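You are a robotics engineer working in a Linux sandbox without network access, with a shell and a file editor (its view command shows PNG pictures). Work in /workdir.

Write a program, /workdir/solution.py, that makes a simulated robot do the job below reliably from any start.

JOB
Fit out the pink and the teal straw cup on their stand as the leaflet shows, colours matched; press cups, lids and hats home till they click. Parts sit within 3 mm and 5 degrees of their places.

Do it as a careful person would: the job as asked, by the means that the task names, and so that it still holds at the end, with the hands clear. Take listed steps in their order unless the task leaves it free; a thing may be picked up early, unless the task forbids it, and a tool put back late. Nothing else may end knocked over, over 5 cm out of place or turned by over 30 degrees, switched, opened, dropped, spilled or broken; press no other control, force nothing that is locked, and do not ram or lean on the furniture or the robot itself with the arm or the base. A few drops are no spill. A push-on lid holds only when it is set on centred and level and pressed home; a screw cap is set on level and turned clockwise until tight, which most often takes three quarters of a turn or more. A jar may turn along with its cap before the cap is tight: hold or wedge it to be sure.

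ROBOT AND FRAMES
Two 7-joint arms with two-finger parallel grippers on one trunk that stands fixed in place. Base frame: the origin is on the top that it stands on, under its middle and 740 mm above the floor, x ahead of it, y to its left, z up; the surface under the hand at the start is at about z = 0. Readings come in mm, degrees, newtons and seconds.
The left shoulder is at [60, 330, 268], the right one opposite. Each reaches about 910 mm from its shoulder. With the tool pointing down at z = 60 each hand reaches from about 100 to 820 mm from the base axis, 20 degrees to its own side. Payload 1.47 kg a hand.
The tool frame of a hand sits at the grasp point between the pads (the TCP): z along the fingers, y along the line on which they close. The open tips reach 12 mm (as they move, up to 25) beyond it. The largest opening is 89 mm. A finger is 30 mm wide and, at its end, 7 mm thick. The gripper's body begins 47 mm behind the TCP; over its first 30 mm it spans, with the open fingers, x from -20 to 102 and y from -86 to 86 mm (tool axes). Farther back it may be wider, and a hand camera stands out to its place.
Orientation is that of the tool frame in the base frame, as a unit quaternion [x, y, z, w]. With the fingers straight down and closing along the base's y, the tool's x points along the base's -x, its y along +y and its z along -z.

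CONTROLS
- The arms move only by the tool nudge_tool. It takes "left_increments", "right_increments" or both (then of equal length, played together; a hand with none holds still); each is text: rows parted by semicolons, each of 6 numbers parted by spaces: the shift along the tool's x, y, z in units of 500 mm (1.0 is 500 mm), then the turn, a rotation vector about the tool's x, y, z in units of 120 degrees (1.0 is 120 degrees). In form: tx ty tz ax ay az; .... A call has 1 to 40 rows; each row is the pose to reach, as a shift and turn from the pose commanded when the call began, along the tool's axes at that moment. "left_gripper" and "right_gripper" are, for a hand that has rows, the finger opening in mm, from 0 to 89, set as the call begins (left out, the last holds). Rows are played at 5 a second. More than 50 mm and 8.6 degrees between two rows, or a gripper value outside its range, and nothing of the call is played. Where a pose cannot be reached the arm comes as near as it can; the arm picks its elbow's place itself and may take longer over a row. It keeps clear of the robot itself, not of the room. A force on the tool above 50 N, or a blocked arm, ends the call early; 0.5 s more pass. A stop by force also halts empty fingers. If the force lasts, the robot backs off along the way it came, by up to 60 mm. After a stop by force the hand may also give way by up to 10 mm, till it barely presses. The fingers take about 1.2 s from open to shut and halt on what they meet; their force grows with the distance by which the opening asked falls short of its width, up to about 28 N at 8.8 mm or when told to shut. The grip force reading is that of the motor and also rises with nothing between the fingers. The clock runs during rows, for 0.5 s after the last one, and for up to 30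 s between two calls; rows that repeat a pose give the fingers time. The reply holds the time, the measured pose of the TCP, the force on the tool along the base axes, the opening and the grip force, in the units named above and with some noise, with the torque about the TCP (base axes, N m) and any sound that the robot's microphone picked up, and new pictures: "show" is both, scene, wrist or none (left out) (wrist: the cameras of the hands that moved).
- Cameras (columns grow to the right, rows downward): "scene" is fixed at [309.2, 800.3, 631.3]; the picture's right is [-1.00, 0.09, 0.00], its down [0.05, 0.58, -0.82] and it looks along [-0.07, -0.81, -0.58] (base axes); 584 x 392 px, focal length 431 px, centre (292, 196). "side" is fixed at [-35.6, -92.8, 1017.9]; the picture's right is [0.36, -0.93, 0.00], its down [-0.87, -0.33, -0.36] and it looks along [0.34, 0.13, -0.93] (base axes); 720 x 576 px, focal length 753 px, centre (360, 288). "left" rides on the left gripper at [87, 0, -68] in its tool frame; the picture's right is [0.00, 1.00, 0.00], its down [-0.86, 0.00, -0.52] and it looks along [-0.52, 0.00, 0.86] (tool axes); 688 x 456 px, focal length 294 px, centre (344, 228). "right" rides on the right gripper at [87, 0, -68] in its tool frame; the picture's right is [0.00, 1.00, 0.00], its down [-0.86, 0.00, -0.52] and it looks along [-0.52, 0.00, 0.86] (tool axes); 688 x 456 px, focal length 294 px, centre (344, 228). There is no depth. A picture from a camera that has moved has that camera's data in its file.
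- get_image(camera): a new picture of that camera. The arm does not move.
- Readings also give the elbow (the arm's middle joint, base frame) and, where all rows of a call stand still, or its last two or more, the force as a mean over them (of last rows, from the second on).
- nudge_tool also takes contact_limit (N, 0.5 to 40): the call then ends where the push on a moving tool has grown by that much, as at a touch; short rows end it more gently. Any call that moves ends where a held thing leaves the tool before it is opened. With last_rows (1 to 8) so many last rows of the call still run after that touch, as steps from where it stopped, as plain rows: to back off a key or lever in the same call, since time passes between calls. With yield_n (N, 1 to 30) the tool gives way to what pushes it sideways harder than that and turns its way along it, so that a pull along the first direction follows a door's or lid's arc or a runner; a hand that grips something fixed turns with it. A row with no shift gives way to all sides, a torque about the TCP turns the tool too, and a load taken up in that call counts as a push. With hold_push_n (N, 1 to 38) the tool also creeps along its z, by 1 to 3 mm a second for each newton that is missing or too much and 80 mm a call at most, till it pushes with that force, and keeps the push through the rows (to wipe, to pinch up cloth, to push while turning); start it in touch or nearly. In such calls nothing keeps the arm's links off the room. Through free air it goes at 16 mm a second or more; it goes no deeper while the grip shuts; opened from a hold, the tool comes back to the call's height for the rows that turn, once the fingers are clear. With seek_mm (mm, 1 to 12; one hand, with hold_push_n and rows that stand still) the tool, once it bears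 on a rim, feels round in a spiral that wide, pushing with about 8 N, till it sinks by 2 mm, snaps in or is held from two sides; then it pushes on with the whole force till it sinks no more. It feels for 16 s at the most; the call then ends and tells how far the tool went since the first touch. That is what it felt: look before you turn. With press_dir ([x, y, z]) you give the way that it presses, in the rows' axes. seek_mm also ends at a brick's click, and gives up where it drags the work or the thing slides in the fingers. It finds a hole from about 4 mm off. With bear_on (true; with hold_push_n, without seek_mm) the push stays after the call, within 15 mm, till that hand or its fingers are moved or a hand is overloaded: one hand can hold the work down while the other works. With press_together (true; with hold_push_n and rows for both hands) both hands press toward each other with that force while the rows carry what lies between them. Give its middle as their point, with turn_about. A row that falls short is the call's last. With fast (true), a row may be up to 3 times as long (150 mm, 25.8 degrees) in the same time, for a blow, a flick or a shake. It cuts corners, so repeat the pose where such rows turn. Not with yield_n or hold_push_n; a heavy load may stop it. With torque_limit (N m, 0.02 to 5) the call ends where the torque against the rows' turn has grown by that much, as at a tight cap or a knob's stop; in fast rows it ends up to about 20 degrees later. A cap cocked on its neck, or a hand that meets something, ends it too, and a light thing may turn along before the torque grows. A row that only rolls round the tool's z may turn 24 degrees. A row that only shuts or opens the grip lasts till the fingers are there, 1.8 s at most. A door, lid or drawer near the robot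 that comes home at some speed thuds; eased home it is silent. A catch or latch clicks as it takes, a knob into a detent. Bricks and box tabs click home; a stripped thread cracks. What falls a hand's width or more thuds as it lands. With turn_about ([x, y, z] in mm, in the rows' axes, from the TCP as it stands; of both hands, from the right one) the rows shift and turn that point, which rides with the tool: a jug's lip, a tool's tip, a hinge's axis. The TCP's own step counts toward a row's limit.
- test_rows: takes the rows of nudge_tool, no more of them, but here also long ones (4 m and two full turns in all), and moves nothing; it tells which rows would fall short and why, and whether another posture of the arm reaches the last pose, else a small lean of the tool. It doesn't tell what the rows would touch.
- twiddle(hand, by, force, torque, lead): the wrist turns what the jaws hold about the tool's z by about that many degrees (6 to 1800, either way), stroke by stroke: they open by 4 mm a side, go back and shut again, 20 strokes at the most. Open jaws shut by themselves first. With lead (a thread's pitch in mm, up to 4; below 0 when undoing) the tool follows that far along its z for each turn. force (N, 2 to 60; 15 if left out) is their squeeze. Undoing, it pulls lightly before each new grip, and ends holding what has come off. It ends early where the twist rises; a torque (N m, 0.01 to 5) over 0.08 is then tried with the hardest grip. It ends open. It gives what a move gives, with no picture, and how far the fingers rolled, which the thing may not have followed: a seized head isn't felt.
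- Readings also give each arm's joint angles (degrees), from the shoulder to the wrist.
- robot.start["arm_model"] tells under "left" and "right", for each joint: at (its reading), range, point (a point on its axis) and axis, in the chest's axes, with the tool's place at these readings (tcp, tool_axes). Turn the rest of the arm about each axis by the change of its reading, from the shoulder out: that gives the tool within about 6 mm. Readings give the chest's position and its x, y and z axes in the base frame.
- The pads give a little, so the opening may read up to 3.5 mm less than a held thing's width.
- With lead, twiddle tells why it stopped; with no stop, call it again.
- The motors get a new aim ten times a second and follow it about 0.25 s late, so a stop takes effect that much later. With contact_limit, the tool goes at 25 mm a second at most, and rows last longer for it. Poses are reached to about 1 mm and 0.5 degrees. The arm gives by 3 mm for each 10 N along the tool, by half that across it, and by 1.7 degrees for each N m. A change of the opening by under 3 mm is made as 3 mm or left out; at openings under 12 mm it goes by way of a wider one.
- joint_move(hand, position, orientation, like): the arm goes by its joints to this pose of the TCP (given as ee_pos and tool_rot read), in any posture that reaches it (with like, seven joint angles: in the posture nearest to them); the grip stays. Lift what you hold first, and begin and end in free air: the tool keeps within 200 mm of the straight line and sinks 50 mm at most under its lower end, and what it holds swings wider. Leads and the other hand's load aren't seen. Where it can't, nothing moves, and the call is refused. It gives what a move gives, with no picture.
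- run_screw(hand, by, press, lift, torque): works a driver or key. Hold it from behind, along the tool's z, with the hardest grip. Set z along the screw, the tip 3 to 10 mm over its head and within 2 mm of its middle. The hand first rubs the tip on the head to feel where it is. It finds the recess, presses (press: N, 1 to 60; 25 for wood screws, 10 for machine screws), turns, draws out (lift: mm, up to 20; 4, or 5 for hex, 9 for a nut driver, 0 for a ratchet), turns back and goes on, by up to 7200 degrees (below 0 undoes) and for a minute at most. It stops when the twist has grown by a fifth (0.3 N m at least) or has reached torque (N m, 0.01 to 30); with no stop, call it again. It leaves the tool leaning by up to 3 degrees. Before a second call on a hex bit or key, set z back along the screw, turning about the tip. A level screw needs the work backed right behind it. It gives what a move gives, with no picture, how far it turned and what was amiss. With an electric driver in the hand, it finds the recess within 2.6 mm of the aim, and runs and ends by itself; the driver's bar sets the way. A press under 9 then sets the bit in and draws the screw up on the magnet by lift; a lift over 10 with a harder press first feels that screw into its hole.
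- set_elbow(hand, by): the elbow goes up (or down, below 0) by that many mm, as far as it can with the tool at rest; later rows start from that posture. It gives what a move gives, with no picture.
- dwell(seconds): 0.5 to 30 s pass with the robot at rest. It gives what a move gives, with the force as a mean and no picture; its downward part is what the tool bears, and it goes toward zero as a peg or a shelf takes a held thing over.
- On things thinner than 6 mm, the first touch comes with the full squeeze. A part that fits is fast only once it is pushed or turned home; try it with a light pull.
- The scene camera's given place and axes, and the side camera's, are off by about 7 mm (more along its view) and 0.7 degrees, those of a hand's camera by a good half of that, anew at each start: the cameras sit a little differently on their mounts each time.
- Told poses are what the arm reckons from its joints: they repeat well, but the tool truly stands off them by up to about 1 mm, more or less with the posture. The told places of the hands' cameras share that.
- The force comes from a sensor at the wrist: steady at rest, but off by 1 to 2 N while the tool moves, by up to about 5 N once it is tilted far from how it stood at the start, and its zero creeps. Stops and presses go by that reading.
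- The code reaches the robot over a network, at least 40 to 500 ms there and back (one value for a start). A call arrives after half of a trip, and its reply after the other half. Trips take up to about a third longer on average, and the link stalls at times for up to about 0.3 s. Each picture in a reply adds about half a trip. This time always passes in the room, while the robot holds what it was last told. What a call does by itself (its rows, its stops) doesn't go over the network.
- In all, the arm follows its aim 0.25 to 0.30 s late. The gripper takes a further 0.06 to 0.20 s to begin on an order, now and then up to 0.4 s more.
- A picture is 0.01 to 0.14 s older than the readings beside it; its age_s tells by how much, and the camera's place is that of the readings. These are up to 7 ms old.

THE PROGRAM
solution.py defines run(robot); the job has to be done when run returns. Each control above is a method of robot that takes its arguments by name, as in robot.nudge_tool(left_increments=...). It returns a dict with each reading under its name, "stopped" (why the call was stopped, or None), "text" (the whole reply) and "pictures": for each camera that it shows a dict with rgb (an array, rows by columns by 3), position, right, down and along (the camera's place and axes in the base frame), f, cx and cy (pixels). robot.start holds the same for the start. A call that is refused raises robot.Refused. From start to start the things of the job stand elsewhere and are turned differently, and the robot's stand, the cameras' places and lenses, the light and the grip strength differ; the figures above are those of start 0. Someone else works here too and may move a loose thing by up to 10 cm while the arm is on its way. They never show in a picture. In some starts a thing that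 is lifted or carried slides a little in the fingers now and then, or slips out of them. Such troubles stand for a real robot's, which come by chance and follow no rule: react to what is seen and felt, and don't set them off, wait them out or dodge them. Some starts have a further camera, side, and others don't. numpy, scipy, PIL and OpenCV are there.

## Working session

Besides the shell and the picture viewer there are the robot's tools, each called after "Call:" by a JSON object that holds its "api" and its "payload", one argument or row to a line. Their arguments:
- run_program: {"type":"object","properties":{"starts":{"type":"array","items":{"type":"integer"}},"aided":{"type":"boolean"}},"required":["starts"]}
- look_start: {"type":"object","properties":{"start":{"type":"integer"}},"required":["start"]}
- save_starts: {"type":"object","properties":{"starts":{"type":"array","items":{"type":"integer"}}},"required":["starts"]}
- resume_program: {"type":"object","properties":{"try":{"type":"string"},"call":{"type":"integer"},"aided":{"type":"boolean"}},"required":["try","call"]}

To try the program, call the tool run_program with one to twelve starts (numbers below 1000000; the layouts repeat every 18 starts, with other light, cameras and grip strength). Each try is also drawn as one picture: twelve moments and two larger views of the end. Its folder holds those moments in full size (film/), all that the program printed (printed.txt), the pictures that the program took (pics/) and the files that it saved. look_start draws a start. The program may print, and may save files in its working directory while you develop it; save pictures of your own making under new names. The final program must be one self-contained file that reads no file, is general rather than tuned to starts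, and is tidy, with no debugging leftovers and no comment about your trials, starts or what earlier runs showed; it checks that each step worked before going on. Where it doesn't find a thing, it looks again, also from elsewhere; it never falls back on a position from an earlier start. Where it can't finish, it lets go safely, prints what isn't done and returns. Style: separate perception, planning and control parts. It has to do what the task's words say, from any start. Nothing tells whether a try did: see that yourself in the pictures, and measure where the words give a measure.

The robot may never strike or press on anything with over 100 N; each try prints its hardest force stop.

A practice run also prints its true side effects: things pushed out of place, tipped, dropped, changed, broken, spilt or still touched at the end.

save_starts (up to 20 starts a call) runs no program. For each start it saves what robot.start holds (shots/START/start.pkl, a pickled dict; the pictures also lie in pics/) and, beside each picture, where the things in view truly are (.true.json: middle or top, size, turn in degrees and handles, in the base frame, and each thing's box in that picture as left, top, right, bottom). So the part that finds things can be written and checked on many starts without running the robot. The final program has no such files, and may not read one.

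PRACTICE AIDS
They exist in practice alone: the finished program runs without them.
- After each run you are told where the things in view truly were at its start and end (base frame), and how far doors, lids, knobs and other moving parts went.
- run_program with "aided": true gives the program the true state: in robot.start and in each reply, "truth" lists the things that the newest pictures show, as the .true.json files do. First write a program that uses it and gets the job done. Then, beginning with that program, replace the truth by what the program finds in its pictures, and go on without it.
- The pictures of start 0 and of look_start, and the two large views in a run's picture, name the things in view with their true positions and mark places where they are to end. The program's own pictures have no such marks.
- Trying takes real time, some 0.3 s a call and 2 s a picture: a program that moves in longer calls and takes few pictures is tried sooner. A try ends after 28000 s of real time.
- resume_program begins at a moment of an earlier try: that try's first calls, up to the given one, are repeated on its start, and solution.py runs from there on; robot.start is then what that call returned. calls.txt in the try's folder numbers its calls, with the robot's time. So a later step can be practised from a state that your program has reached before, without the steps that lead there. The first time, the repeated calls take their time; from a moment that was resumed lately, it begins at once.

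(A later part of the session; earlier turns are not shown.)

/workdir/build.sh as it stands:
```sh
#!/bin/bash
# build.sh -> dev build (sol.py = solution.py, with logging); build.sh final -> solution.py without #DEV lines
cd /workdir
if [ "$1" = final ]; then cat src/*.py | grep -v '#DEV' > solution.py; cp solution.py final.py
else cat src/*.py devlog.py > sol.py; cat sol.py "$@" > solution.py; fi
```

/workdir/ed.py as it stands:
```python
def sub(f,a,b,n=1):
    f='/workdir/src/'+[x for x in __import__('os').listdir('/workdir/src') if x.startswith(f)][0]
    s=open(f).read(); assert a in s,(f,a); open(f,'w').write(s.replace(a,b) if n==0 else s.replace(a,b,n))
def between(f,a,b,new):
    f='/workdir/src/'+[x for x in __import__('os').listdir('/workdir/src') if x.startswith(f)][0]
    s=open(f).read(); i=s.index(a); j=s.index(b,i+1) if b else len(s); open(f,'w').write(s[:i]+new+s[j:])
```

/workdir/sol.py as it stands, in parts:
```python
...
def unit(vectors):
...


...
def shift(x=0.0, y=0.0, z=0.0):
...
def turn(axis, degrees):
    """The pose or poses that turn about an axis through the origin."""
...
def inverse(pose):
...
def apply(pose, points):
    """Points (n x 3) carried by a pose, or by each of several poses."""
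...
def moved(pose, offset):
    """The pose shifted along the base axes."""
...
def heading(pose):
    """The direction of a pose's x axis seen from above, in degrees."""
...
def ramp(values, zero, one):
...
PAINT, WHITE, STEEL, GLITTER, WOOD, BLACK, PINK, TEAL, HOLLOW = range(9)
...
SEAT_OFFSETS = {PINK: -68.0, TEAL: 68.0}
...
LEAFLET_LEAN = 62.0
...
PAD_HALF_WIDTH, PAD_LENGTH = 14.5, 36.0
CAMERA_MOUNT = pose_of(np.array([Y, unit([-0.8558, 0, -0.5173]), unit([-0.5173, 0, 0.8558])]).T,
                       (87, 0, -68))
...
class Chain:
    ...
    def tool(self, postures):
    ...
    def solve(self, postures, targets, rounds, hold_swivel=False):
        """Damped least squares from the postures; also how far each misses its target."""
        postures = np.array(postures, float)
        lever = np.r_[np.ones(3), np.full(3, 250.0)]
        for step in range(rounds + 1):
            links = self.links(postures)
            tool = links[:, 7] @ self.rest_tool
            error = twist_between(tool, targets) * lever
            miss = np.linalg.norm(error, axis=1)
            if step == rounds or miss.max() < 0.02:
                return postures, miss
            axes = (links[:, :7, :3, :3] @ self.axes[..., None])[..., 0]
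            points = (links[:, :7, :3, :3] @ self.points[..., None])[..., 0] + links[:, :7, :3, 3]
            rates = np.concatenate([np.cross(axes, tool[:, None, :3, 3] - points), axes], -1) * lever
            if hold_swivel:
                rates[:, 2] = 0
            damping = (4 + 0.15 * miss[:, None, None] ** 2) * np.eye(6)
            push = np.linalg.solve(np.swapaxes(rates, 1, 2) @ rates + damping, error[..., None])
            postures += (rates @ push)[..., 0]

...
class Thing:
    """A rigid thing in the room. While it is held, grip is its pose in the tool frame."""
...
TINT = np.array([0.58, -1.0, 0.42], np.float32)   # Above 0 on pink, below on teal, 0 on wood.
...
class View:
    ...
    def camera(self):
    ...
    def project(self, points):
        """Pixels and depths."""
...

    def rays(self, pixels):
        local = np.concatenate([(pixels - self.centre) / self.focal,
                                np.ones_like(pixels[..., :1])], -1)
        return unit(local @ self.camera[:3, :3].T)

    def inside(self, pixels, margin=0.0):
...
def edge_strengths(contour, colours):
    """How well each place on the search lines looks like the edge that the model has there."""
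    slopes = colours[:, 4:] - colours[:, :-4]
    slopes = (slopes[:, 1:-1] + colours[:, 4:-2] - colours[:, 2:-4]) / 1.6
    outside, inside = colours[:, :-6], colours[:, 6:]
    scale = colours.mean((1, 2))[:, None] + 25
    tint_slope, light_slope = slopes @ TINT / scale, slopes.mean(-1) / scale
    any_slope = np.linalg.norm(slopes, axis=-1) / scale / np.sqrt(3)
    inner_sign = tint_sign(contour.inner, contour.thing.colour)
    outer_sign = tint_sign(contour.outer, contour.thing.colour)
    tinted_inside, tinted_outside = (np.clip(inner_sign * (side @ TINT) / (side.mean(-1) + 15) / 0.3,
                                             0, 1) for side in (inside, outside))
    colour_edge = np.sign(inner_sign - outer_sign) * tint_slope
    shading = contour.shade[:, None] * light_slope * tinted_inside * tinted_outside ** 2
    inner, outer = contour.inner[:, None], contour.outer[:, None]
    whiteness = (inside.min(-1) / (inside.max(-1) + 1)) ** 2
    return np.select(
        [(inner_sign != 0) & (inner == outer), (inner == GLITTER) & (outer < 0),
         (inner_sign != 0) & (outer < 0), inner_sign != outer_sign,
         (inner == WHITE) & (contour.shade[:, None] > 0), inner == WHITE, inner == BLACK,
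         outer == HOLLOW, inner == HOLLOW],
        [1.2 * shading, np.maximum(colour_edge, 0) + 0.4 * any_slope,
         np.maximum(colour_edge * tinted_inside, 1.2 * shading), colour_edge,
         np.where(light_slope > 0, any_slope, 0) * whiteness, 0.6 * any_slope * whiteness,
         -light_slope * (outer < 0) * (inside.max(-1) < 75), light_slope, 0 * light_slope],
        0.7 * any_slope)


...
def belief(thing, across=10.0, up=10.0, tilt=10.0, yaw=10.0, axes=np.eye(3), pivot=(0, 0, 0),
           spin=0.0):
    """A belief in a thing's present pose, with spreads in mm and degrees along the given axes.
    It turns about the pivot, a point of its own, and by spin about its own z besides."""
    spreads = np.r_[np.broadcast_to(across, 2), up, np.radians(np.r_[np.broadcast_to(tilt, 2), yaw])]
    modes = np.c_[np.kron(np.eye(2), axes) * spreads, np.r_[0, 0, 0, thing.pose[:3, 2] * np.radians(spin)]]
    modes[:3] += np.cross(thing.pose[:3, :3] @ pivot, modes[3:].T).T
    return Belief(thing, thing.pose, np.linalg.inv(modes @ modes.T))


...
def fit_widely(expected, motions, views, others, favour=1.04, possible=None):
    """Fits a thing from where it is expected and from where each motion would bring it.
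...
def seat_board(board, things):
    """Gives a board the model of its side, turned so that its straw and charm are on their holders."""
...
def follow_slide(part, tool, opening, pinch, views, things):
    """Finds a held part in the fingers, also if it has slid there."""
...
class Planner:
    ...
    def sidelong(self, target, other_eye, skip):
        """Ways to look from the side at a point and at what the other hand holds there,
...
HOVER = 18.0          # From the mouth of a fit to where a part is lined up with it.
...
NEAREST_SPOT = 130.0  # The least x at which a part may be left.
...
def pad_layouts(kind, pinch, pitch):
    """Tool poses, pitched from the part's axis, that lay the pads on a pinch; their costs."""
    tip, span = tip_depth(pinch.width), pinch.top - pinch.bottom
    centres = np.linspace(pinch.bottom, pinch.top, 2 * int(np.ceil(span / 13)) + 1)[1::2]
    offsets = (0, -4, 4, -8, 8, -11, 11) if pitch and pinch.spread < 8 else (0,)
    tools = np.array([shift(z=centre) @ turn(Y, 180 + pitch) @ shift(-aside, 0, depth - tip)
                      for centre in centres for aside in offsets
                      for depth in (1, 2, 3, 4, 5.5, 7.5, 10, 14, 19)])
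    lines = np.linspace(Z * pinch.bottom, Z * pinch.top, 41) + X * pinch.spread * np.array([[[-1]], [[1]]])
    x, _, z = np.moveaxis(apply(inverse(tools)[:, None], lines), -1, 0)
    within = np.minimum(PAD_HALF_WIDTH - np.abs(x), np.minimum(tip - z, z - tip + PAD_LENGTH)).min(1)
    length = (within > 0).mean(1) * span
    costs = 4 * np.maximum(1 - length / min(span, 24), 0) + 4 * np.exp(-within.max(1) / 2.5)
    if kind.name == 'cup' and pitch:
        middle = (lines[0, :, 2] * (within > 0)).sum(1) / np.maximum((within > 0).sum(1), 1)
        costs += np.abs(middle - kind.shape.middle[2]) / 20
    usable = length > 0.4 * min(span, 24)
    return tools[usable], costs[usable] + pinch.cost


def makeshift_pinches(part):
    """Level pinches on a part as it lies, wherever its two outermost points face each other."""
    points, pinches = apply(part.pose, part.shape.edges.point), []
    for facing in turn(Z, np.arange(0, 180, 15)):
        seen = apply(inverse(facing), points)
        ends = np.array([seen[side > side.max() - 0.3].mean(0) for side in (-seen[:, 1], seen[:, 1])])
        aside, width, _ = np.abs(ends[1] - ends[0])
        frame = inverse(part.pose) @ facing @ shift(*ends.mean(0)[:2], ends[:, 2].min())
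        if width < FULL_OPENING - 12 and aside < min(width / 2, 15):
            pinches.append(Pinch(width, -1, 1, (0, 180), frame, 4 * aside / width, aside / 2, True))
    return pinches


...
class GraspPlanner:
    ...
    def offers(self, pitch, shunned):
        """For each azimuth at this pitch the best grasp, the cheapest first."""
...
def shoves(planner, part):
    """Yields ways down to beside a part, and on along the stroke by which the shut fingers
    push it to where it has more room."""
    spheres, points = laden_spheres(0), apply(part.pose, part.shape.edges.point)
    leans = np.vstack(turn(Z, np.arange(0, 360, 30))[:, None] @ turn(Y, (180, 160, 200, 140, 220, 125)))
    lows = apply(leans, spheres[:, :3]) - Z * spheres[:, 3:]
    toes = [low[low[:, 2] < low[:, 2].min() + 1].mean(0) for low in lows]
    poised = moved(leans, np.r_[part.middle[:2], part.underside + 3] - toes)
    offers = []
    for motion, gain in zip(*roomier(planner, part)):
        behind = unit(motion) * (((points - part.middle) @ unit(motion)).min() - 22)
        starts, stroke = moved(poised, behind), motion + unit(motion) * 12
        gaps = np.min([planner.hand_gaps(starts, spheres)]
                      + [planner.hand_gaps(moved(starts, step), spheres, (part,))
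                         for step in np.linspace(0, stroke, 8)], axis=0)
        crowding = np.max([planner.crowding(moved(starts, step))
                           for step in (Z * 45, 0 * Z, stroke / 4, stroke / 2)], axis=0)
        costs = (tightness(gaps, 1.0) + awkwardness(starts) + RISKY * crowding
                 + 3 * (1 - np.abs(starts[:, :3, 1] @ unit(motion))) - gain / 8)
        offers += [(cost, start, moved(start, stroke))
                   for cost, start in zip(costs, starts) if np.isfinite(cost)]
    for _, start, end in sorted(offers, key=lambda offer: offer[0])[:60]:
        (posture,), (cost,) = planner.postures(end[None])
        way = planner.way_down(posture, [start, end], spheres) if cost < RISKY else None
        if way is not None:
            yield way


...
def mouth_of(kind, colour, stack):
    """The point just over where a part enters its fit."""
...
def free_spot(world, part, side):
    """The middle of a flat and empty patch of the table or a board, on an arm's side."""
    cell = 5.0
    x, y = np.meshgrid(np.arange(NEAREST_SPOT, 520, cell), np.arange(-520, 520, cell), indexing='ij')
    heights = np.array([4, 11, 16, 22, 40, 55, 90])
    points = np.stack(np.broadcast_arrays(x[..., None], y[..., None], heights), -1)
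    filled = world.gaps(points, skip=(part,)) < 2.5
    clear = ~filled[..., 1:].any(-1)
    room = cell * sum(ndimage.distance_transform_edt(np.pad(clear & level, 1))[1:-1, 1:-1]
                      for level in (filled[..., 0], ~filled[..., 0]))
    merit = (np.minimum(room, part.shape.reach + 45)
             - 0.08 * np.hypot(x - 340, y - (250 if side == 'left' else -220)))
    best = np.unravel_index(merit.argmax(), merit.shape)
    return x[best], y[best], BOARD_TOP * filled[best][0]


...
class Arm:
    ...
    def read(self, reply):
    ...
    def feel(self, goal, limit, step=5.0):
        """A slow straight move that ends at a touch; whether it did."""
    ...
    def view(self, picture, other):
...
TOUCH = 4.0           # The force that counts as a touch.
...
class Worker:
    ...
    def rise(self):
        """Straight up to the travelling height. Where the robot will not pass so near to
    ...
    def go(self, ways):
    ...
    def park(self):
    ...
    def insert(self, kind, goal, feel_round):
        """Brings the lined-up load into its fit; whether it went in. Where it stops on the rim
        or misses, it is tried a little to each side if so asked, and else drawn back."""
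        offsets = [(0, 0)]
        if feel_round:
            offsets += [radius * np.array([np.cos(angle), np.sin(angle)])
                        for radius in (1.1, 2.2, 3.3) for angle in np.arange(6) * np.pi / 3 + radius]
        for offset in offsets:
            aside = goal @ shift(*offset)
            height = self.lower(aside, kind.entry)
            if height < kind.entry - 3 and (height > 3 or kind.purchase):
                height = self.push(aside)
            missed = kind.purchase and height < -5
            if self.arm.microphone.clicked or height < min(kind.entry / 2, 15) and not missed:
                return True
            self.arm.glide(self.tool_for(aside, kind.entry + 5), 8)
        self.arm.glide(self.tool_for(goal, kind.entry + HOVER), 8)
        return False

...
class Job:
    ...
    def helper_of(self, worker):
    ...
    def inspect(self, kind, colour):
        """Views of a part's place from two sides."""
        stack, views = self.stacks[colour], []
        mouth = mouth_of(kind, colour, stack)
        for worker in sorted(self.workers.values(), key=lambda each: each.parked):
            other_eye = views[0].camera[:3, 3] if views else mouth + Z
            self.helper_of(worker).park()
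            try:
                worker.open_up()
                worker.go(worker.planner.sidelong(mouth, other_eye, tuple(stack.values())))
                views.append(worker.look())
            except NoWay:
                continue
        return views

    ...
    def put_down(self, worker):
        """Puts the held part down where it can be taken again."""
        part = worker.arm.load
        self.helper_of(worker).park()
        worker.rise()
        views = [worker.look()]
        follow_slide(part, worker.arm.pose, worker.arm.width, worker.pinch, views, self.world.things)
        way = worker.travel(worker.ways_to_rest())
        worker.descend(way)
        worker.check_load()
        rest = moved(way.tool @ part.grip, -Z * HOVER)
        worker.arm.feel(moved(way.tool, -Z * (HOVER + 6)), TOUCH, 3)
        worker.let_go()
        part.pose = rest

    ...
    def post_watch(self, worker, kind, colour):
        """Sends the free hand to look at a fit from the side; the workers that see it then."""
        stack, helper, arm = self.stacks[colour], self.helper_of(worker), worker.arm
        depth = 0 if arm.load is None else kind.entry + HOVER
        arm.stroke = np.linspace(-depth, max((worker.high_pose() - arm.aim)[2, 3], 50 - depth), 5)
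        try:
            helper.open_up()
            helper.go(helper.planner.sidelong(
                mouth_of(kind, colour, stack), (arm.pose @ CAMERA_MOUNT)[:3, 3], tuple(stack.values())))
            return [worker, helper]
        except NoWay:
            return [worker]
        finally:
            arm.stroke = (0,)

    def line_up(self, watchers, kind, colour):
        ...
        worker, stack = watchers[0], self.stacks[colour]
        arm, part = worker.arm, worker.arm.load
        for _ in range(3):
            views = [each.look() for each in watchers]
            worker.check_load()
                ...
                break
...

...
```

```bash
cd /workdir && cat src/45_search.py
```

```text
# =====================================================================================
# Perception: finding things
# =====================================================================================

# Shares of a thing's edges that have to be found.
CLICKED_SUPPORT, LEAST_SUPPORT, FIRM_SUPPORT, GOOD_SUPPORT = 0.15, 0.28, 0.3, 0.42


def material_maps(view):
    """For each material, how surely each pixel shows it."""
    rgb = view.rgb
    light, pale = rgb.mean(2), rgb.min(2)
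    tint = rgb @ TINT / (light + 15)
    neutral = ramp((rgb.max(2) - pale) / (light + 15), 0.32, 0.18)
    ground = cv2.morphologyEx(pale, cv2.MORPH_OPEN, np.ones((19, 19), np.uint8))
    return {PINK: ramp(tint, 0.12, 0.28), TEAL: ramp(tint, -0.1, -0.24),
            WHITE: neutral * ramp((pale - ground) / (ground + 20), 0.12, 0.3),
            WOOD: ramp((rgb[..., 0] - rgb[..., 2]) / (light + 15), 0.25, 0.42)
            * ramp(np.abs(tint), 0.2, 0.1),
            STEEL: neutral * ramp(light / np.median(light), 0.75, 0.55)}


def covered(view, solids, grow=2):
    """The pixels that these solids, each given with its pose, cover."""
    mask = np.zeros(view.size[::-1], np.uint8)
    for solid, pose in solids:
        pixels, depth = view.project(apply(pose, solid.skin))
        for band in range(len(pixels) - 1):
            corners = pixels[band:band + 2][depth[band:band + 2] > 20]
            if len(corners) > 2:
                cv2.fillConvexPoly(mask, cv2.convexHull(np.round(corners).astype(np.int32)), 1)
    return cv2.dilate(mask, np.ones((2 * grow + 1,) * 2, np.uint8)) > 0


def robot_mask(view):
    mask = np.zeros(view.size[::-1], np.uint8)
    pixels, depth = view.project(view.screens[:, :3])
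    radii = (view.screens[:, 3] + 2.5) * view.focal / depth
    for pixel, radius in zip(pixels[depth > 20], radii[depth > 20]):
        cv2.circle(mask, np.round(pixel).astype(int), int(radius * 1.15), 1, -1)
    return mask > 0


class Hull:
    """For cells of the room over the table, how well the views agree on a material there.
    What the known things cover in a picture counts neither for nor against."""

    CELL = np.array([2.5, 2.5, 4.0])

    def __init__(self, views, known, low=(90, -640), high=(640, 680)):
        self.views, self.known = views, known
        self.low = np.array([*low, 2.0])
        self.counts = np.ceil((np.array([*high, 176.0]) - self.low) / self.CELL).astype(int)
        self.maps = [{material: image.astype(np.float16)
                      for material, image in material_maps(view).items()} for view in views]
        self.volumes = {}

    def volume(self, materials):
        """The agreement from 0 to 255, indexed by z, y and x."""
        if materials not in self.volumes:
            images = [self.evidence(view, maps, materials)
                      for view, maps in zip(self.views, self.maps)]
            self.volumes[materials] = np.zeros(self.counts[::-1], np.uint8)
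            for level, sheet in enumerate(self.volumes[materials]):
                sums = sum(self.laid_out(*pair, level) for pair in zip(self.views, images))
                share, witnesses = sums[..., 0] / (sums[..., 1] + 1e-3), sums[..., 1]
                sheet[:] = 255 * share ** 2 * ramp(witnesses, -0.6, min(len(images), 2.5))
        return self.volumes[materials]

    def evidence(self, view, maps, materials):
        """Two layers: where a view shows one of the materials, and where it could show one."""
        solids = [(solid, thing.pose) for thing in self.known for solid in thing.shape.solids
                  if not (thing.name == 'board' or thing.name == 'stand'
                          and solid.materials[0] == WHITE and materials != (WHITE,))]
        clear = ~(robot_mask(view) | covered(view, solids))
        shown = np.max([maps[each] for each in materials], 0)
        return np.dstack([shown * clear, clear]).astype(np.float32)

    def laid_out(self, view, image, level):
        camera = view.camera
        plane = np.array([X * self.CELL[0], Y * self.CELL[1],
                          self.low + Z * level * self.CELL[2] - camera[:3, 3]]).T
        lens = np.array([[view.focal, 0, view.centre[0]], [0, view.focal, view.centre[1]], Z])
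        mapping = lens @ camera[:3, :3].T @ plane
        sheet = cv2.warpPerspective(image, mapping, self.counts[:2],
                                    flags=cv2.INTER_LINEAR | cv2.WARP_INVERSE_MAP)
        depth = mapping[2, 0] * np.arange(self.counts[0]) + mapping[2, 2]
        return sheet * (depth + mapping[2, 1] * np.arange(self.counts[1])[:, None] > 40)[..., None]

    def match(self, template, pose, stride):
        """The best places for a template that stands at this pose over the origin: scores, poses."""
        steps = np.array([1, self.counts[0], self.counts[0] * self.counts[1]])
        cells = [np.round((apply(pose, points) - Z * self.low[2]) / self.CELL).astype(int)
                 for _, _, points in template]
        for part in cells:
            part[:, 2] = np.clip(part[:, 2], 0, self.counts[2] - 1)
        volume = self.volume(template[0][0])
        places = []
        for x, y, z in cells[0][:3]:
            rows, columns = np.nonzero(volume[z] > 25)
            places.append((columns - x) // stride * stride + (rows - y) // stride * stride * steps[1])
        places = np.unique(np.concatenate(places))
        scores = sum(weight / 255 * self.volume(materials).take(places[:, None] + part @ steps,
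                                                                mode='clip').mean(1)
                     for (materials, weight, _), part in zip(template, cells))
        found = []
        spots = np.c_[places % steps[1], places // steps[1], 0 * places] * self.CELL + self.low * [1, 1, 0]
        while len(found) < 3 and len(places) and scores.max() > 0.08:
            best = scores.argmax()
            found.append((scores[best], moved(pose, spots[best])))
            scores[np.linalg.norm(spots - spots[best], axis=1) < 15] = 0
        return found


@lru_cache(maxsize=None)
def template_of(kind, tilt, colour):
    """Sets of points in and beside a thing at rest: (materials, weight, points) for each."""
    shape, lean = kind.shape, turn(X, tilt)
    random = np.random.default_rng(0)
    near = shape.edges.point[random.integers(len(shape.edges.point), size=15000)]
    points = np.vstack([random.uniform(shape.low - 8, shape.high + 8, (15000, 3)),
                        near + random.normal(0, 3, near.shape)])
    points = points[np.sort(np.unique(np.floor(points / 1.5), axis=0, return_index=True)[1])]
    points = random.permutation(points)
    distances = shape.distance(points)
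    inside, beside = points[distances < -0.3], points[(distances > 3) & (distances < 7)]
    shadow = cKDTree(apply(lean, points[distances < 0])[:, :2])
    standing = apply(lean, beside)
    beside = beside[(shadow.query(standing[:, :2])[0] > 3.5)
                    & (standing[:, 2] > np.median(apply(lean, inside)[:, 2]) - 3)][:60]
    made = shape.edges.materials[cKDTree(shape.edges.point).query(inside)[1], 0]
    if kind.name == 'stand':
        within = points[(distances > 3) & (np.hypot(np.abs(points[:, 0]) - SEAT_OFFSETS[TEAL], points[:, 1]) < 26)
                        & (np.abs(points[:, 2] - 21) < 4)]
        return ([((each,), 0.5, inside[made == each][:40]) for each in (PINK, TEAL)]
                + [((PINK, TEAL), -1.0, within[:40])])
    if kind.name == 'board':
        rim = inside[(np.abs(inside[:, :2]).max(1) > 108) & (inside[:, 2] < BOARD_TOP)]
        outside = random.uniform(-140, 140, (600, 3)) * [1, 1, 0] + Z * BOARD_TOP
        return [((WOOD,), 1.0, rim[:70]),
                ((WOOD,), -1.0, outside[np.abs(outside).max(1) > 128][:70])]
    if kind.name == 'charm':
        return [((WHITE,), 1.0, inside[:60]), ((WHITE,), -0.7, beside)]
    if kind.name == 'cup' and tilt == 0:
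        mouth = points[(np.hypot(*points.T[:2]) < 22) & (np.abs(points[:, 2] - 112) < 4)]
        around = points[(np.abs(np.hypot(*points.T[:2]) - 30) < 2) & (points[:, 2] > 108)]
        return [((colour,), 0.4, mouth[:30] * [0.5, 0.5, 1] - Z * random.uniform(25, 70, (30, 1))),
                ((STEEL, WHITE), 1.0, mouth[:50]), ((STEEL, WHITE), -0.7, around[:50])]
    if kind.name == 'cup':
        return [((colour,), 1.0, inside[inside[:, 2] < 95][:80] * [0.85, 0.85, 1]),
                ((colour,), -0.7, beside), ((colour,), -0.3, inside[inside[:, 2] > 100][:20])]
    if kind.name == 'hat':
        return [((colour,), 0.6, inside[(made == PAINT) & (inside[:, 2] > 8)][:40]),
                ((colour, WHITE, STEEL), 0.5, inside[:50]), ((WHITE,), 0.6, inside[made == WHITE][:40]),
                ((colour, WHITE), -1.0, beside)]
    return [((colour,), 1.0, inside[made == PAINT][:70]), ((colour,), -1.0, beside)]


def rest_poses(kind, tilt, height):
    """The poses over the origin at which a thing rests with this tilt."""
    lean = turn(X, tilt)
    points = apply(lean, kind.shape.edges.point)
    middle = (points.min(0) + points.max(0)) / 2
    period = 360 if tilt % 180 else kind.period
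    step = np.clip(np.degrees(5.0 / np.abs(points - middle)[:, :2].max()), 3, 20)
    count = max(1, int(np.ceil(period / step)))
    return (turn(Z, np.arange(count) * period / count)
            @ shift(-middle[0], -middle[1], height - points[:, 2].min()) @ lean)


def views_of(point, views, count):
    """The nearest views that show a point."""
    showing = [view for view in views if view.inside(view.project(point[None])[0], 10)[0]]
    return sorted(showing, key=lambda view: np.linalg.norm(view.camera[:3, 3] - point))[:count]


def likely_poses(kind, colour, hull, tilt, height, count):
    """The poses at one kind of rest that agree best with the hull, unlike one another."""
    template = template_of(kind, tilt, colour)
    stride = 2 if kind.name in ('board', 'cup') else 1
    matches = sorted((match for pose in rest_poses(kind, tilt, height)
                      for match in hull.match(template, pose, stride)), key=lambda match: -match[0])
    chosen, middle = [], [kind.shape.middle]
    for score, pose in matches:
        alike = sum(np.linalg.norm(apply(other, middle) - apply(pose, middle)) < 15
                    and degrees_between(other[:3, 2], pose[:3, 2]) < 30 for other in chosen)
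        if alike < (3 if kind.name == 'charm' else 1) and score > 0.5 * matches[0][0]:
            chosen.append(pose)
        if len(chosen) == count:
            break
    return chosen


def reversals(thing):
    """Motions after which a part looks much as before: end for end if it lies on its side,
    and upside down if it is a lid or a boot."""
    edges, pose = thing.shape.edges, level_y(thing.pose)
    heights = edges.point[np.isin(edges.materials, (PAINT, GLITTER)).any(1), 2]
    if not len(heights) or abs(pose[2, 2]) > 0.2 and thing.name not in ('lid', 'boot'):
        return []
    centres = [(heights.min() + heights.max()) / 2] + [LID_RIM] * (thing.name == 'lid')
    return [pose @ shift(z=centre) @ turn(X, 180) @ shift(z=-centre) @ inverse(pose)
            for centre in centres]


def candidates(kind, colour, hull, known, rests):
    """Things of a kind whose edges the pictures bear out: a list of (merit, thing)."""
    offers = []
    for tilt, height in rests:
        usual = (tilt, height) in kind.rests
        count = 9 if kind.name == 'charm' and tilt == 0 else 3 if usual else 2
        for pose in likely_poses(kind, colour, hull, tilt, height, count):
            thing = Thing(kind.name, kind.shape, pose, colour)
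            views = views_of(thing.middle, hull.views, 5)
            if not views:
                continue
            lean = 1 if (kind.name, tilt) == ('straw', 0) else 5
            found = fit_widely(belief(thing, 4, 2, lean, 10, pivot=kind.shape.middle),
                               reversals(thing), views, known)
            if found.support > (LEAST_SUPPORT if usual else FIRM_SUPPORT) and found.count > 25:
                upside_down = 0.85 if tilt == 180 else 1.0
                offers.append((upside_down * found.support * (found.count / len(views)) ** 0.3, thing))
    return offers


def recognise(wanted, hull, known, rests_of=lambda kind: kind.rests):
    """Finds things, given as (name, colour), that might be taken for one another."""
    offers = [(merit, (name, colour), thing) for name, colour in set(wanted) for merit, thing
              in candidates(KINDS[name], colour, hull, known, rests_of(KINDS[name]))]
    found, wanted = [], list(wanted)
    for _, want, thing in sorted(offers, key=lambda offer: -offer[0]):
        if want in wanted and not any(overlap(thing, other) for other in found + known):
            found.append(thing)
            wanted.remove(want)
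    return found


def overlap(first, second):
    """Whether two things run too far into each other for both to be where they seem."""
    if first.name == 'cup' and second.name not in ('board', 'stand'):
        first, second = second, first
    points = apply(inverse(second.pose) @ first.pose, first.shape.surface(4.0))
    depths = (FILLED_CUP if second.name == 'cup' else second.shape).distance(points)
    if second.name in ('board', 'stand') and first.name != second.name:
        return np.mean(depths < -3) > 0.15
    return (np.mean(depths < -3) > 0.15 or np.mean(depths < 1.5) > 0.3
            or np.linalg.norm(first.middle - second.middle) < 14)


def find_leaflet(views):
    """The leaflet is the leaning sheet whose outline has the pale side within."""
    pale = [np.where(robot_mask(view), np.nan, np.log(view.rgb.min(2) + 10)) for view in views]

    def brighter_within(poses, points, inward):
        steps = []
        for view, image in zip(views, pale):
            outside, inside = (cv2.remap(image, view.project(apply(poses, points + side * inward))[0]
                                         .astype(np.float32), None, cv2.INTER_LINEAR,
                                         borderValue=np.nan) for side in (-4.0, 3.0))
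            paper = inside > np.nanmedian(image) - 0.1
            steps.append(np.clip(inside - outside, -0.1, 0.2 * paper))
        return (np.nansum(steps, 0) / (np.isfinite(steps).sum(0) + 0.5)).sum(1)

    foot = np.linspace((0, -205, 0), (0, 205, 0), 24)
    sides = [np.linspace((10, y, 0), (290, y, 0), 16) for y in (-210, 210)]
    poses = np.array([shift(x, y) @ lean for lean in turn(Z, np.arange(-24, 25)) @ turn(Y, -LEAFLET_LEAN)
                      for x in range(390, 620, 3) for y in range(-300, 301, 100)])
    poses = poses[np.argsort(-brighter_within(poses, foot, X))[:60]]
    poses = np.vstack([poses @ shift(y=aside) for aside in range(-90, 91, 4)])
    scores = (brighter_within(poses, foot, X) + brighter_within(poses, sides[0], Y)
              + brighter_within(poses, sides[1], -Y))
    leaflet = Thing('leaflet', LEAFLET, poses[scores.argmax()])
    return leaflet if scores.max() > 2.5 else None


def find_right_wall(views):
    """The y of the line along which the table meets the wall, or None if it does not show."""
    ys, steps = np.arange(-760.0, -460.0, 2), []
    points = np.stack(np.broadcast_arrays(np.arange(120.0, 480.0, 4)[:, None], ys, 0.0), -1)
    for view in views:
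        image = np.where(robot_mask(view), np.nan, np.log(view.rgb.mean(2) + 10))
        light = cv2.remap(image, view.project(points)[0].astype(np.float32), None,
                          cv2.INTER_LINEAR, borderValue=np.nan)
        steps.append(light[:, 4:] - light[:, :-4])
    steps = np.ma.masked_invalid(np.vstack(steps))
    strengths = np.abs(np.ma.median(steps, 0).filled(0)) * (steps.count(0) > 60)
    return ys[strengths.argmax() + 2] if strengths.max() > 0.15 else None


def calibrate_on_fingers(view):
    """Finds where a hand's camera sits from how it sees that hand's open fingers."""
    own = copy(view)
    own.screens = view.screens[:0]
    tips = Thing('fingers', OPEN_FINGER_TIPS, view.tool)
    contour = contour_of(tips, own, [tips])
    offsets = np.array(list(product(np.arange(-12, 12.1, 1.2), np.arange(-12, 12.1, 1.2),
                                    range(-15, 22, 3))))
    points = apply(view.tool, contour.points) - (offsets @ view.camera[:3, :3].T)[:, None]
    pixels = view.project(points)[0].astype(np.float32)
    light = np.minimum(cv2.GaussianBlur(view.rgb.max(2), (0, 0), 1.5), 100)
    outside, inside = (cv2.remap(light, pixels + side * contour.across.astype(np.float32), None,
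                                 cv2.INTER_LINEAR, borderMode=cv2.BORDER_REPLICATE)
                       for side in (-3, 3))
    view.lens.error = view.lens.error @ shift(*offsets[(outside - inside).mean(1).argmax()])
    held_fast = replace(belief(tips, 0.05, 0.1, 0.05, 0.05), views=[own])
    fit([held_fast], [], (), (5, 4, 3, 2, 2), [view.lens])
    return held_fast


def calibrate(things, views, finger_beliefs):
    """Fits the things and the lenses together. Stand and boards lie flat on the table."""
    beliefs = [belief(thing, 3, 1.5, 1 if thing.name == 'straw' else 4, 5) for thing in things]
    for each, thing in zip(beliefs, things):
        each.views = views_of(thing.middle, views, 8)
        if thing.name in ('stand', 'board'):
            each.pose = shift(*thing.pose[:2, 3]) @ turn(Z, heading(thing.pose))
            each.firmness = belief(thing, 5, 0.4, 0.05, 3).firmness
    fit(beliefs + finger_beliefs, views, (), (7, 5, 3.5, 2.5, 1.5, 1.5),
        list(dict.fromkeys(view.lens for view in views)))


def seat_board(board, things):
    """Gives a board the model of its side, turned so that its straw and charm are on their holders."""
    def misfit(option):
        holders = apply(option.pose, [solid.centre for solid in option.shape.solids[2:]])
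        return sum(min([60.0] + [np.linalg.norm((thing.middle - holder)[:2])
                                 for thing in things if thing.name == name])
                   for name, holder in zip(('straw', 'charm'), holders)) + abs(heading(option.pose)) / 20

    options = [Thing('board', shape, board.pose @ quarter, colour)
               for colour, shape in BOARDS.items() for quarter in turn(Z, np.arange(4) * 90)]
    return min(options, key=misfit)


def seat_straw(straw, boards):
    """A straw is hard to place from above; one that stands by a holder stands in it."""
    for board in boards:
        holder = board.pose @ shift(*board.shape.solids[2].centre[:2], BOARD_TOP)
        if np.linalg.norm(straw.middle - apply(holder, [STRAW.middle])[0]) < 20:
            straw.pose = holder


SEARCH_ROUNDS = [('board',), ('cup', 'handles', 'boot', 'lid'), ('straw', 'hat', 'charm')]


def find_parts(wanted, views, known):
    """Looks for the wanted (name, colour) pairs, the large things first."""
    found = []
    for names in SEARCH_ROUNDS:
        in_round = [want for want in wanted if want[0] in names]
        if in_round:
            found += recognise(in_round, Hull(views, known + found), known + found)
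    return found


def find_strays(wanted, views, known):
    """Looks for parts that have fallen: in any lean onto the table or the stand, or onto a lid."""
    def any_lean(_):
        return product(range(0, 181, 15), (LOOSE, STAND_TOP))

    def on_a_lid(kind):
        return [(tilt, LID_TOP) for tilt, _ in kind.rests]

    wanted = [want for want in wanted if KINDS[want[0]].mate]
    return (recognise(wanted, Hull(views, known), known, any_lean)
            or recognise(wanted, Hull(views, []), known, on_a_lid))


def find_stand(views, known):
    """Each view is tried alone, since the lenses are not yet known well enough to pair them."""
    kind = KINDS['stand']
    offers = [offer for view in views
              for offer in candidates(kind, None, Hull([view], known), known, kind.rests)]
    return max(offers, key=lambda offer: offer[0])[1] if offers else None
```

```bash
cd /workdir && ./build.sh final && python3 -m pyflakes final.py 2>&1 | head; awk 'length>100{print FILENAME": "FNR": "length}' src/*.py | tr '\n' ';'; echo; python3 - <<'EOF'
import ast,re,collections
s=open('final.py').read(); t=ast.parse(s)
names=set()
for n in ast.walk(t):
    if isinstance(n,(ast.FunctionDef,ast.ClassDef)): names.add(n.name)
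    if isinstance(n,ast.Name) and isinstance(n.ctx,ast.Store): names.add(n.id)
    if isinstance(n,ast.Attribute) and isinstance(n.ctx,ast.Store): names.add(n.attr)
    if isinstance(n,ast.alias): names.add(n.asname or n.name)
uses=collections.Counter()
for n in ast.walk(t):
    if isinstance(n,ast.Name) and isinstance(n.ctx,ast.Load): uses[n.id]+=1
    if isinstance(n,ast.Attribute) and isinstance(n.ctx,ast.Load): uses[n.attr]+=1
print('unused',[n for n in names if not uses[n]])
for f in ast.walk(t):
    if isinstance(f,ast.FunctionDef):
        st={n.id for n in ast.walk(f) if isinstance(n,ast.Name) and isinstance(n.ctx,ast.Store)}|{a.arg for a in f.args.args}
        ld={n.id for n in ast.walk(f) if isinstance(n,ast.Name) and isinstance(n.ctx,ast.Load)}
        u=st-ld-{'_','self'}
        if u: print(f.name,u)
EOF
grep -n "handles" src/*.py devlog.py dv.py rp.py tplan.py xdrop.py | cut -c1-140
```

```text
python3.13: No module named pyflakes
src/25_robot.py: 123: 101;src/40_perception.py: 155: 101;src/40_perception.py: 209: 101;src/40_perception.py: 210: 107;src/45_search.py: 92: 101;src/45_search.py: 102: 102;src/45_search.py: 108: 107;src/45_search.py: 134: 114;src/45_search.py: 155: 104;src/45_search.py: 223: 103;src/45_search.py: 258: 101;src/45_search.py: 267: 105;src/45_search.py: 324: 103;src/45_search.py: 329: 105;src/47_tracking.py: 131: 101;src/55_grasps.py: 32: 107;src/55_grasps.py: 34: 101;src/55_grasps.py: 49: 102;src/55_grasps.py: 228: 104;src/55_grasps.py: 294: 101;src/70_work.py: 166: 101;src/70_work.py: 209: 135;src/80_job.py: 125: 118;src/80_job.py: 291: 101;src/80_job.py: 339: 104;
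unused ['_', '__init__', 'run']
src/20_parts.py:54:    """A board with a post for the handles, a holder for the straw and a peg for the charm."""
src/20_parts.py:115:    Kind('handles', HANDLES, ((0, 8), (58, LOOSE), (180, LOOSE)), 180,
src/45_search.py:344:SEARCH_ROUNDS = [('board',), ('cup', 'handles', 'boot', 'lid'), ('straw', 'hat', 'charm')]
src/55_grasps.py:7:PUT_DOWN_TILTS = {'handles': (58, 95), 'straw': (90,), 'charm': (0,), 'hat': (0, 106)}
src/55_grasps.py:317:        if part.name == 'handles' and board.colour == part.colour:
devlog.py:17:    key = {'handles': 'ring'}.get(thing.name, thing.name)
dv.py:21:    return Thing({'ring':'handles'}.get(k,k),sh,P,col)
xdrop.py:23:_RATE = {'boot': 0.25, 'cup': 0.25, 'handles': 0.3, 'lid': 0.35, 'straw': 0.45, 'charm': 0.5, 'hat': 0.5}
```

```bash
cd /workdir && sed -i "s/'handles'/'ring'/g; s/\bHANDLES\b/RING/g; s/\bring_of\b/shifts_round/g; s/a post for the handles/a post for the ring/" src/*.py xdrop.py && sed -i "s/{'ring':'handles'}.get(k,k)/k/" dv.py && sed -i "s/key = {'handles': 'ring'}.get(thing.name, thing.name)/key = thing.name/" devlog.py && python3 - <<'EOF'
from ed import *
sub('25','''            rates = np.concatenate([np.cross(axes, tool[:, None, :3, 3] - points), axes], -1) * lever
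''','''            speeds = np.cross(axes, tool[:, None, :3, 3] - points)
            rates = np.concatenate([speeds, axes], -1) * lever
''')
sub('40','''    tinted_inside, tinted_outside = (np.clip(inner_sign * (side @ TINT) / (side.mean(-1) + 15) / 0.3,
                                             0, 1) for side in (inside, outside))
''','''    tinted_inside, tinted_outside = (
        ramp(inner_sign * (side @ TINT) / (side.mean(-1) + 15), 0, 0.3)
        for side in (inside, outside))
''')
sub('40','''    spreads = np.r_[np.broadcast_to(across, 2), up, np.radians(np.r_[np.broadcast_to(tilt, 2), yaw])]
    modes = np.c_[np.kron(np.eye(2), axes) * spreads, np.r_[0, 0, 0, thing.pose[:3, 2] * np.radians(spin)]]
''','''    spreads = np.r_[np.broadcast_to(across, 2), up, np.radians([*np.broadcast_to(tilt, 2), yaw])]
    own_spin = np.r_[0, 0, 0, thing.pose[:3, 2] * np.radians(spin)]
    modes = np.c_[np.kron(np.eye(2), axes) * spreads, own_spin]
''')
sub('45','''        return sheet * (depth + mapping[2, 1] * np.arange(self.counts[1])[:, None] > 40)[..., None]

    def match(self, template, pose, stride):
        """The best places for a template that stands at this pose over the origin: scores, poses."""
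''','''        return sheet * (depth + mapping[2, 1] * np.arange(self.counts[1])[:, None] > 40)[..., None]

    def match(self, template, pose, stride):
        """The best places for a template with this pose over the origin: (score, pose) each."""
''')
sub('45','''            places.append((columns - x) // stride * stride + (rows - y) // stride * stride * steps[1])
''','''            places.append(((columns - x) // stride + (rows - y) // stride * steps[1]) * stride)
''')
sub('45','''        spots = np.c_[places % steps[1], places // steps[1], 0 * places] * self.CELL + self.low * [1, 1, 0]
''','''        rows, columns = np.divmod(places, steps[1])
        spots = (np.c_[columns, rows, 0 * rows] * self.CELL + self.low) * [1, 1, 0]
''')
sub('45','''        within = points[(distances > 3) & (np.hypot(np.abs(points[:, 0]) - SEAT_OFFSETS[TEAL], points[:, 1]) < 26)
                        & (np.abs(points[:, 2] - 21) < 4)]
''','''        from_seat = np.hypot(np.abs(points[:, 0]) - SEAT_OFFSETS[TEAL], points[:, 1])
        within = points[(distances > 3) & (from_seat < 26) & (np.abs(points[:, 2] - 21) < 4)]
''')
sub('45','''                ((colour, WHITE, STEEL), 0.5, inside[:50]), ((WHITE,), 0.6, inside[made == WHITE][:40]),
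                ((colour, WHITE), -1.0, beside)]
''','''                ((colour, WHITE, STEEL), 0.5, inside[:50]),
                ((WHITE,), 0.6, inside[made == WHITE][:40]), ((colour, WHITE), -1.0, beside)]
''')
sub('45','''                upside_down = 0.85 if tilt == 180 else 1.0
                offers.append((upside_down * found.support * (found.count / len(views)) ** 0.3, thing))
''','''                merit = found.merit / len(views) ** 0.3
                offers.append((merit * (0.85 if tilt == 180 else 1.0), thing))
''')
sub('45','''            outside, inside = (cv2.remap(image, view.project(apply(poses, points + side * inward))[0]
                                         .astype(np.float32), None, cv2.INTER_LINEAR,
                                         borderValue=np.nan) for side in (-4.0, 3.0))
''','''            outside, inside = (view.sample(image, apply(poses, points + side * inward))
                               for side in (-4.0, 3.0))
''')
sub('45','''        light = cv2.remap(image, view.project(points)[0].astype(np.float32), None,
                          cv2.INTER_LINEAR, borderValue=np.nan)
''','''        light = view.sample(image, points)
''')
sub('40','''    def rays(self, pixels):
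        local = np.concatenate([(pixels - self.centre) / self.focal,
                                np.ones_like(pixels[..., :1])], -1)
        return unit(local @ self.camera[:3, :3].T)
''','''    def sample(self, image, points):
        """The values of an image, laid over this picture, at a grid of points; NaN outside."""
        return cv2.remap(image, self.project(points)[0].astype(np.float32), None,
                         cv2.INTER_LINEAR, borderValue=np.nan)
''')
sub('45','''    poses = np.array([shift(x, y) @ lean for lean in turn(Z, np.arange(-24, 25)) @ turn(Y, -LEAFLET_LEAN)
                      for x in range(390, 620, 3) for y in range(-300, 301, 100)])
''','''    leans = turn(Z, np.arange(-24, 25)) @ turn(Y, -LEAFLET_LEAN)
    poses = np.array([shift(x, y) @ lean for lean in leans
                      for x in range(390, 620, 3) for y in range(-300, 301, 100)])
''')
between('45','def seat_board(board, things):','    options = [Thing(','''def seat_board(board, things):
    """Gives a board the model of its side, turned so that straw and charm are on their holders."""
    def misfit(option):
        holders = apply(option.pose, [solid.centre for solid in option.shape.solids[2:]])
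        misses = [min([60.0] + [np.linalg.norm((thing.middle - holder)[:2])
                                for thing in things if thing.name == name])
                  for name, holder in zip(('straw', 'charm'), holders)]
        return sum(misses) + abs(heading(option.pose)) / 20

''')
sub('47','''    return fit_widely(expected, [shift(z=3), shift(z=6), *shifts_round(2), *shifts_round(5, 8)], views, things)
''','''    motions = [shift(z=3), shift(z=6), *shifts_round(2), *shifts_round(5, 8)]
    return fit_widely(expected, motions, views, things)
''')
sub('55','''    lines = np.linspace(Z * pinch.bottom, Z * pinch.top, 41) + X * pinch.spread * np.array([[[-1]], [[1]]])
    x, _, z = np.moveaxis(apply(inverse(tools)[:, None], lines), -1, 0)
    within = np.minimum(PAD_HALF_WIDTH - np.abs(x), np.minimum(tip - z, z - tip + PAD_LENGTH)).min(1)
''','''    lines = np.array([np.linspace((x, 0, pinch.bottom), (x, 0, pinch.top), 41)
                      for x in (-pinch.spread, pinch.spread)])
    x, _, z = np.moveaxis(apply(inverse(tools)[:, None], lines), -1, 0)
    within = np.min([PAD_HALF_WIDTH - np.abs(x), tip - z, z - tip + PAD_LENGTH], axis=(0, 2))
''')
sub('55','''        ends = np.array([seen[side > side.max() - 0.3].mean(0) for side in (-seen[:, 1], seen[:, 1])])
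''','''        ends = np.array([seen[out > out.max() - 0.3].mean(0) for out in (-seen[:, 1], seen[:, 1])])
''')
sub('55','''    leans = np.vstack(turn(Z, np.arange(0, 360, 30))[:, None] @ turn(Y, (180, 160, 200, 140, 220, 125)))
''','''    leans = np.vstack(turn(Z, np.arange(0, 360, 30))[:, None]
                      @ turn(Y, (180, 160, 200, 140, 220, 125)))
''')
sub('55','''    x, y = np.meshgrid(np.arange(NEAREST_SPOT, 520, cell), np.arange(-520, 520, cell), indexing='ij')
''','''    x, y = np.mgrid[NEAREST_SPOT:520:cell, -520:520:cell]
''')
sub('70','''            offsets += [radius * np.array([np.cos(angle), np.sin(angle)])
                        for radius in (1.1, 2.2, 3.3) for angle in np.arange(6) * np.pi / 3 + radius]
''','''            offsets += [radius * np.array([np.cos(angle), np.sin(angle)])
                        for radius in (1.1, 2.2, 3.3)
                        for angle in np.arange(6) * np.pi / 3 + radius]
''')
sub('80','''        follow_slide(part, worker.arm.pose, worker.arm.width, worker.pinch, views, self.world.things)
''','''        follow_slide(part, arm.pose, arm.width, worker.pinch, views, self.world.things)
''')
sub('80','''        part = worker.arm.load
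        self.helper_of(worker).park()
        worker.rise()''','''        arm, part = worker.arm, worker.arm.load
        self.helper_of(worker).park()
        worker.rise()''')
sub('80','        worker.arm.feel(moved(way.tool, -Z * (HOVER + 6)), TOUCH, 3)','        arm.feel(moved(way.tool, -Z * (HOVER + 6)), TOUCH, 3)')
sub('80','''            helper.go(helper.planner.sidelong(
                mouth_of(kind, colour, stack), (arm.pose @ CAMERA_MOUNT)[:3, 3], tuple(stack.values())))
''','''            helper.go(helper.planner.sidelong(mouth_of(kind, colour, stack),
                                              (arm.pose @ CAMERA_MOUNT)[:3, 3], stack.values()))
''')
sub('80','worker.planner.sidelong(mouth, other_eye, tuple(stack.values()))','worker.planner.sidelong(mouth, other_eye, stack.values())')
EOF
grep -n "\.rays(" src/*.py *.py | grep -v "^sol\|^final" | head; grep -n "handles" dv.py rp.py
```

```text
(no output)
```

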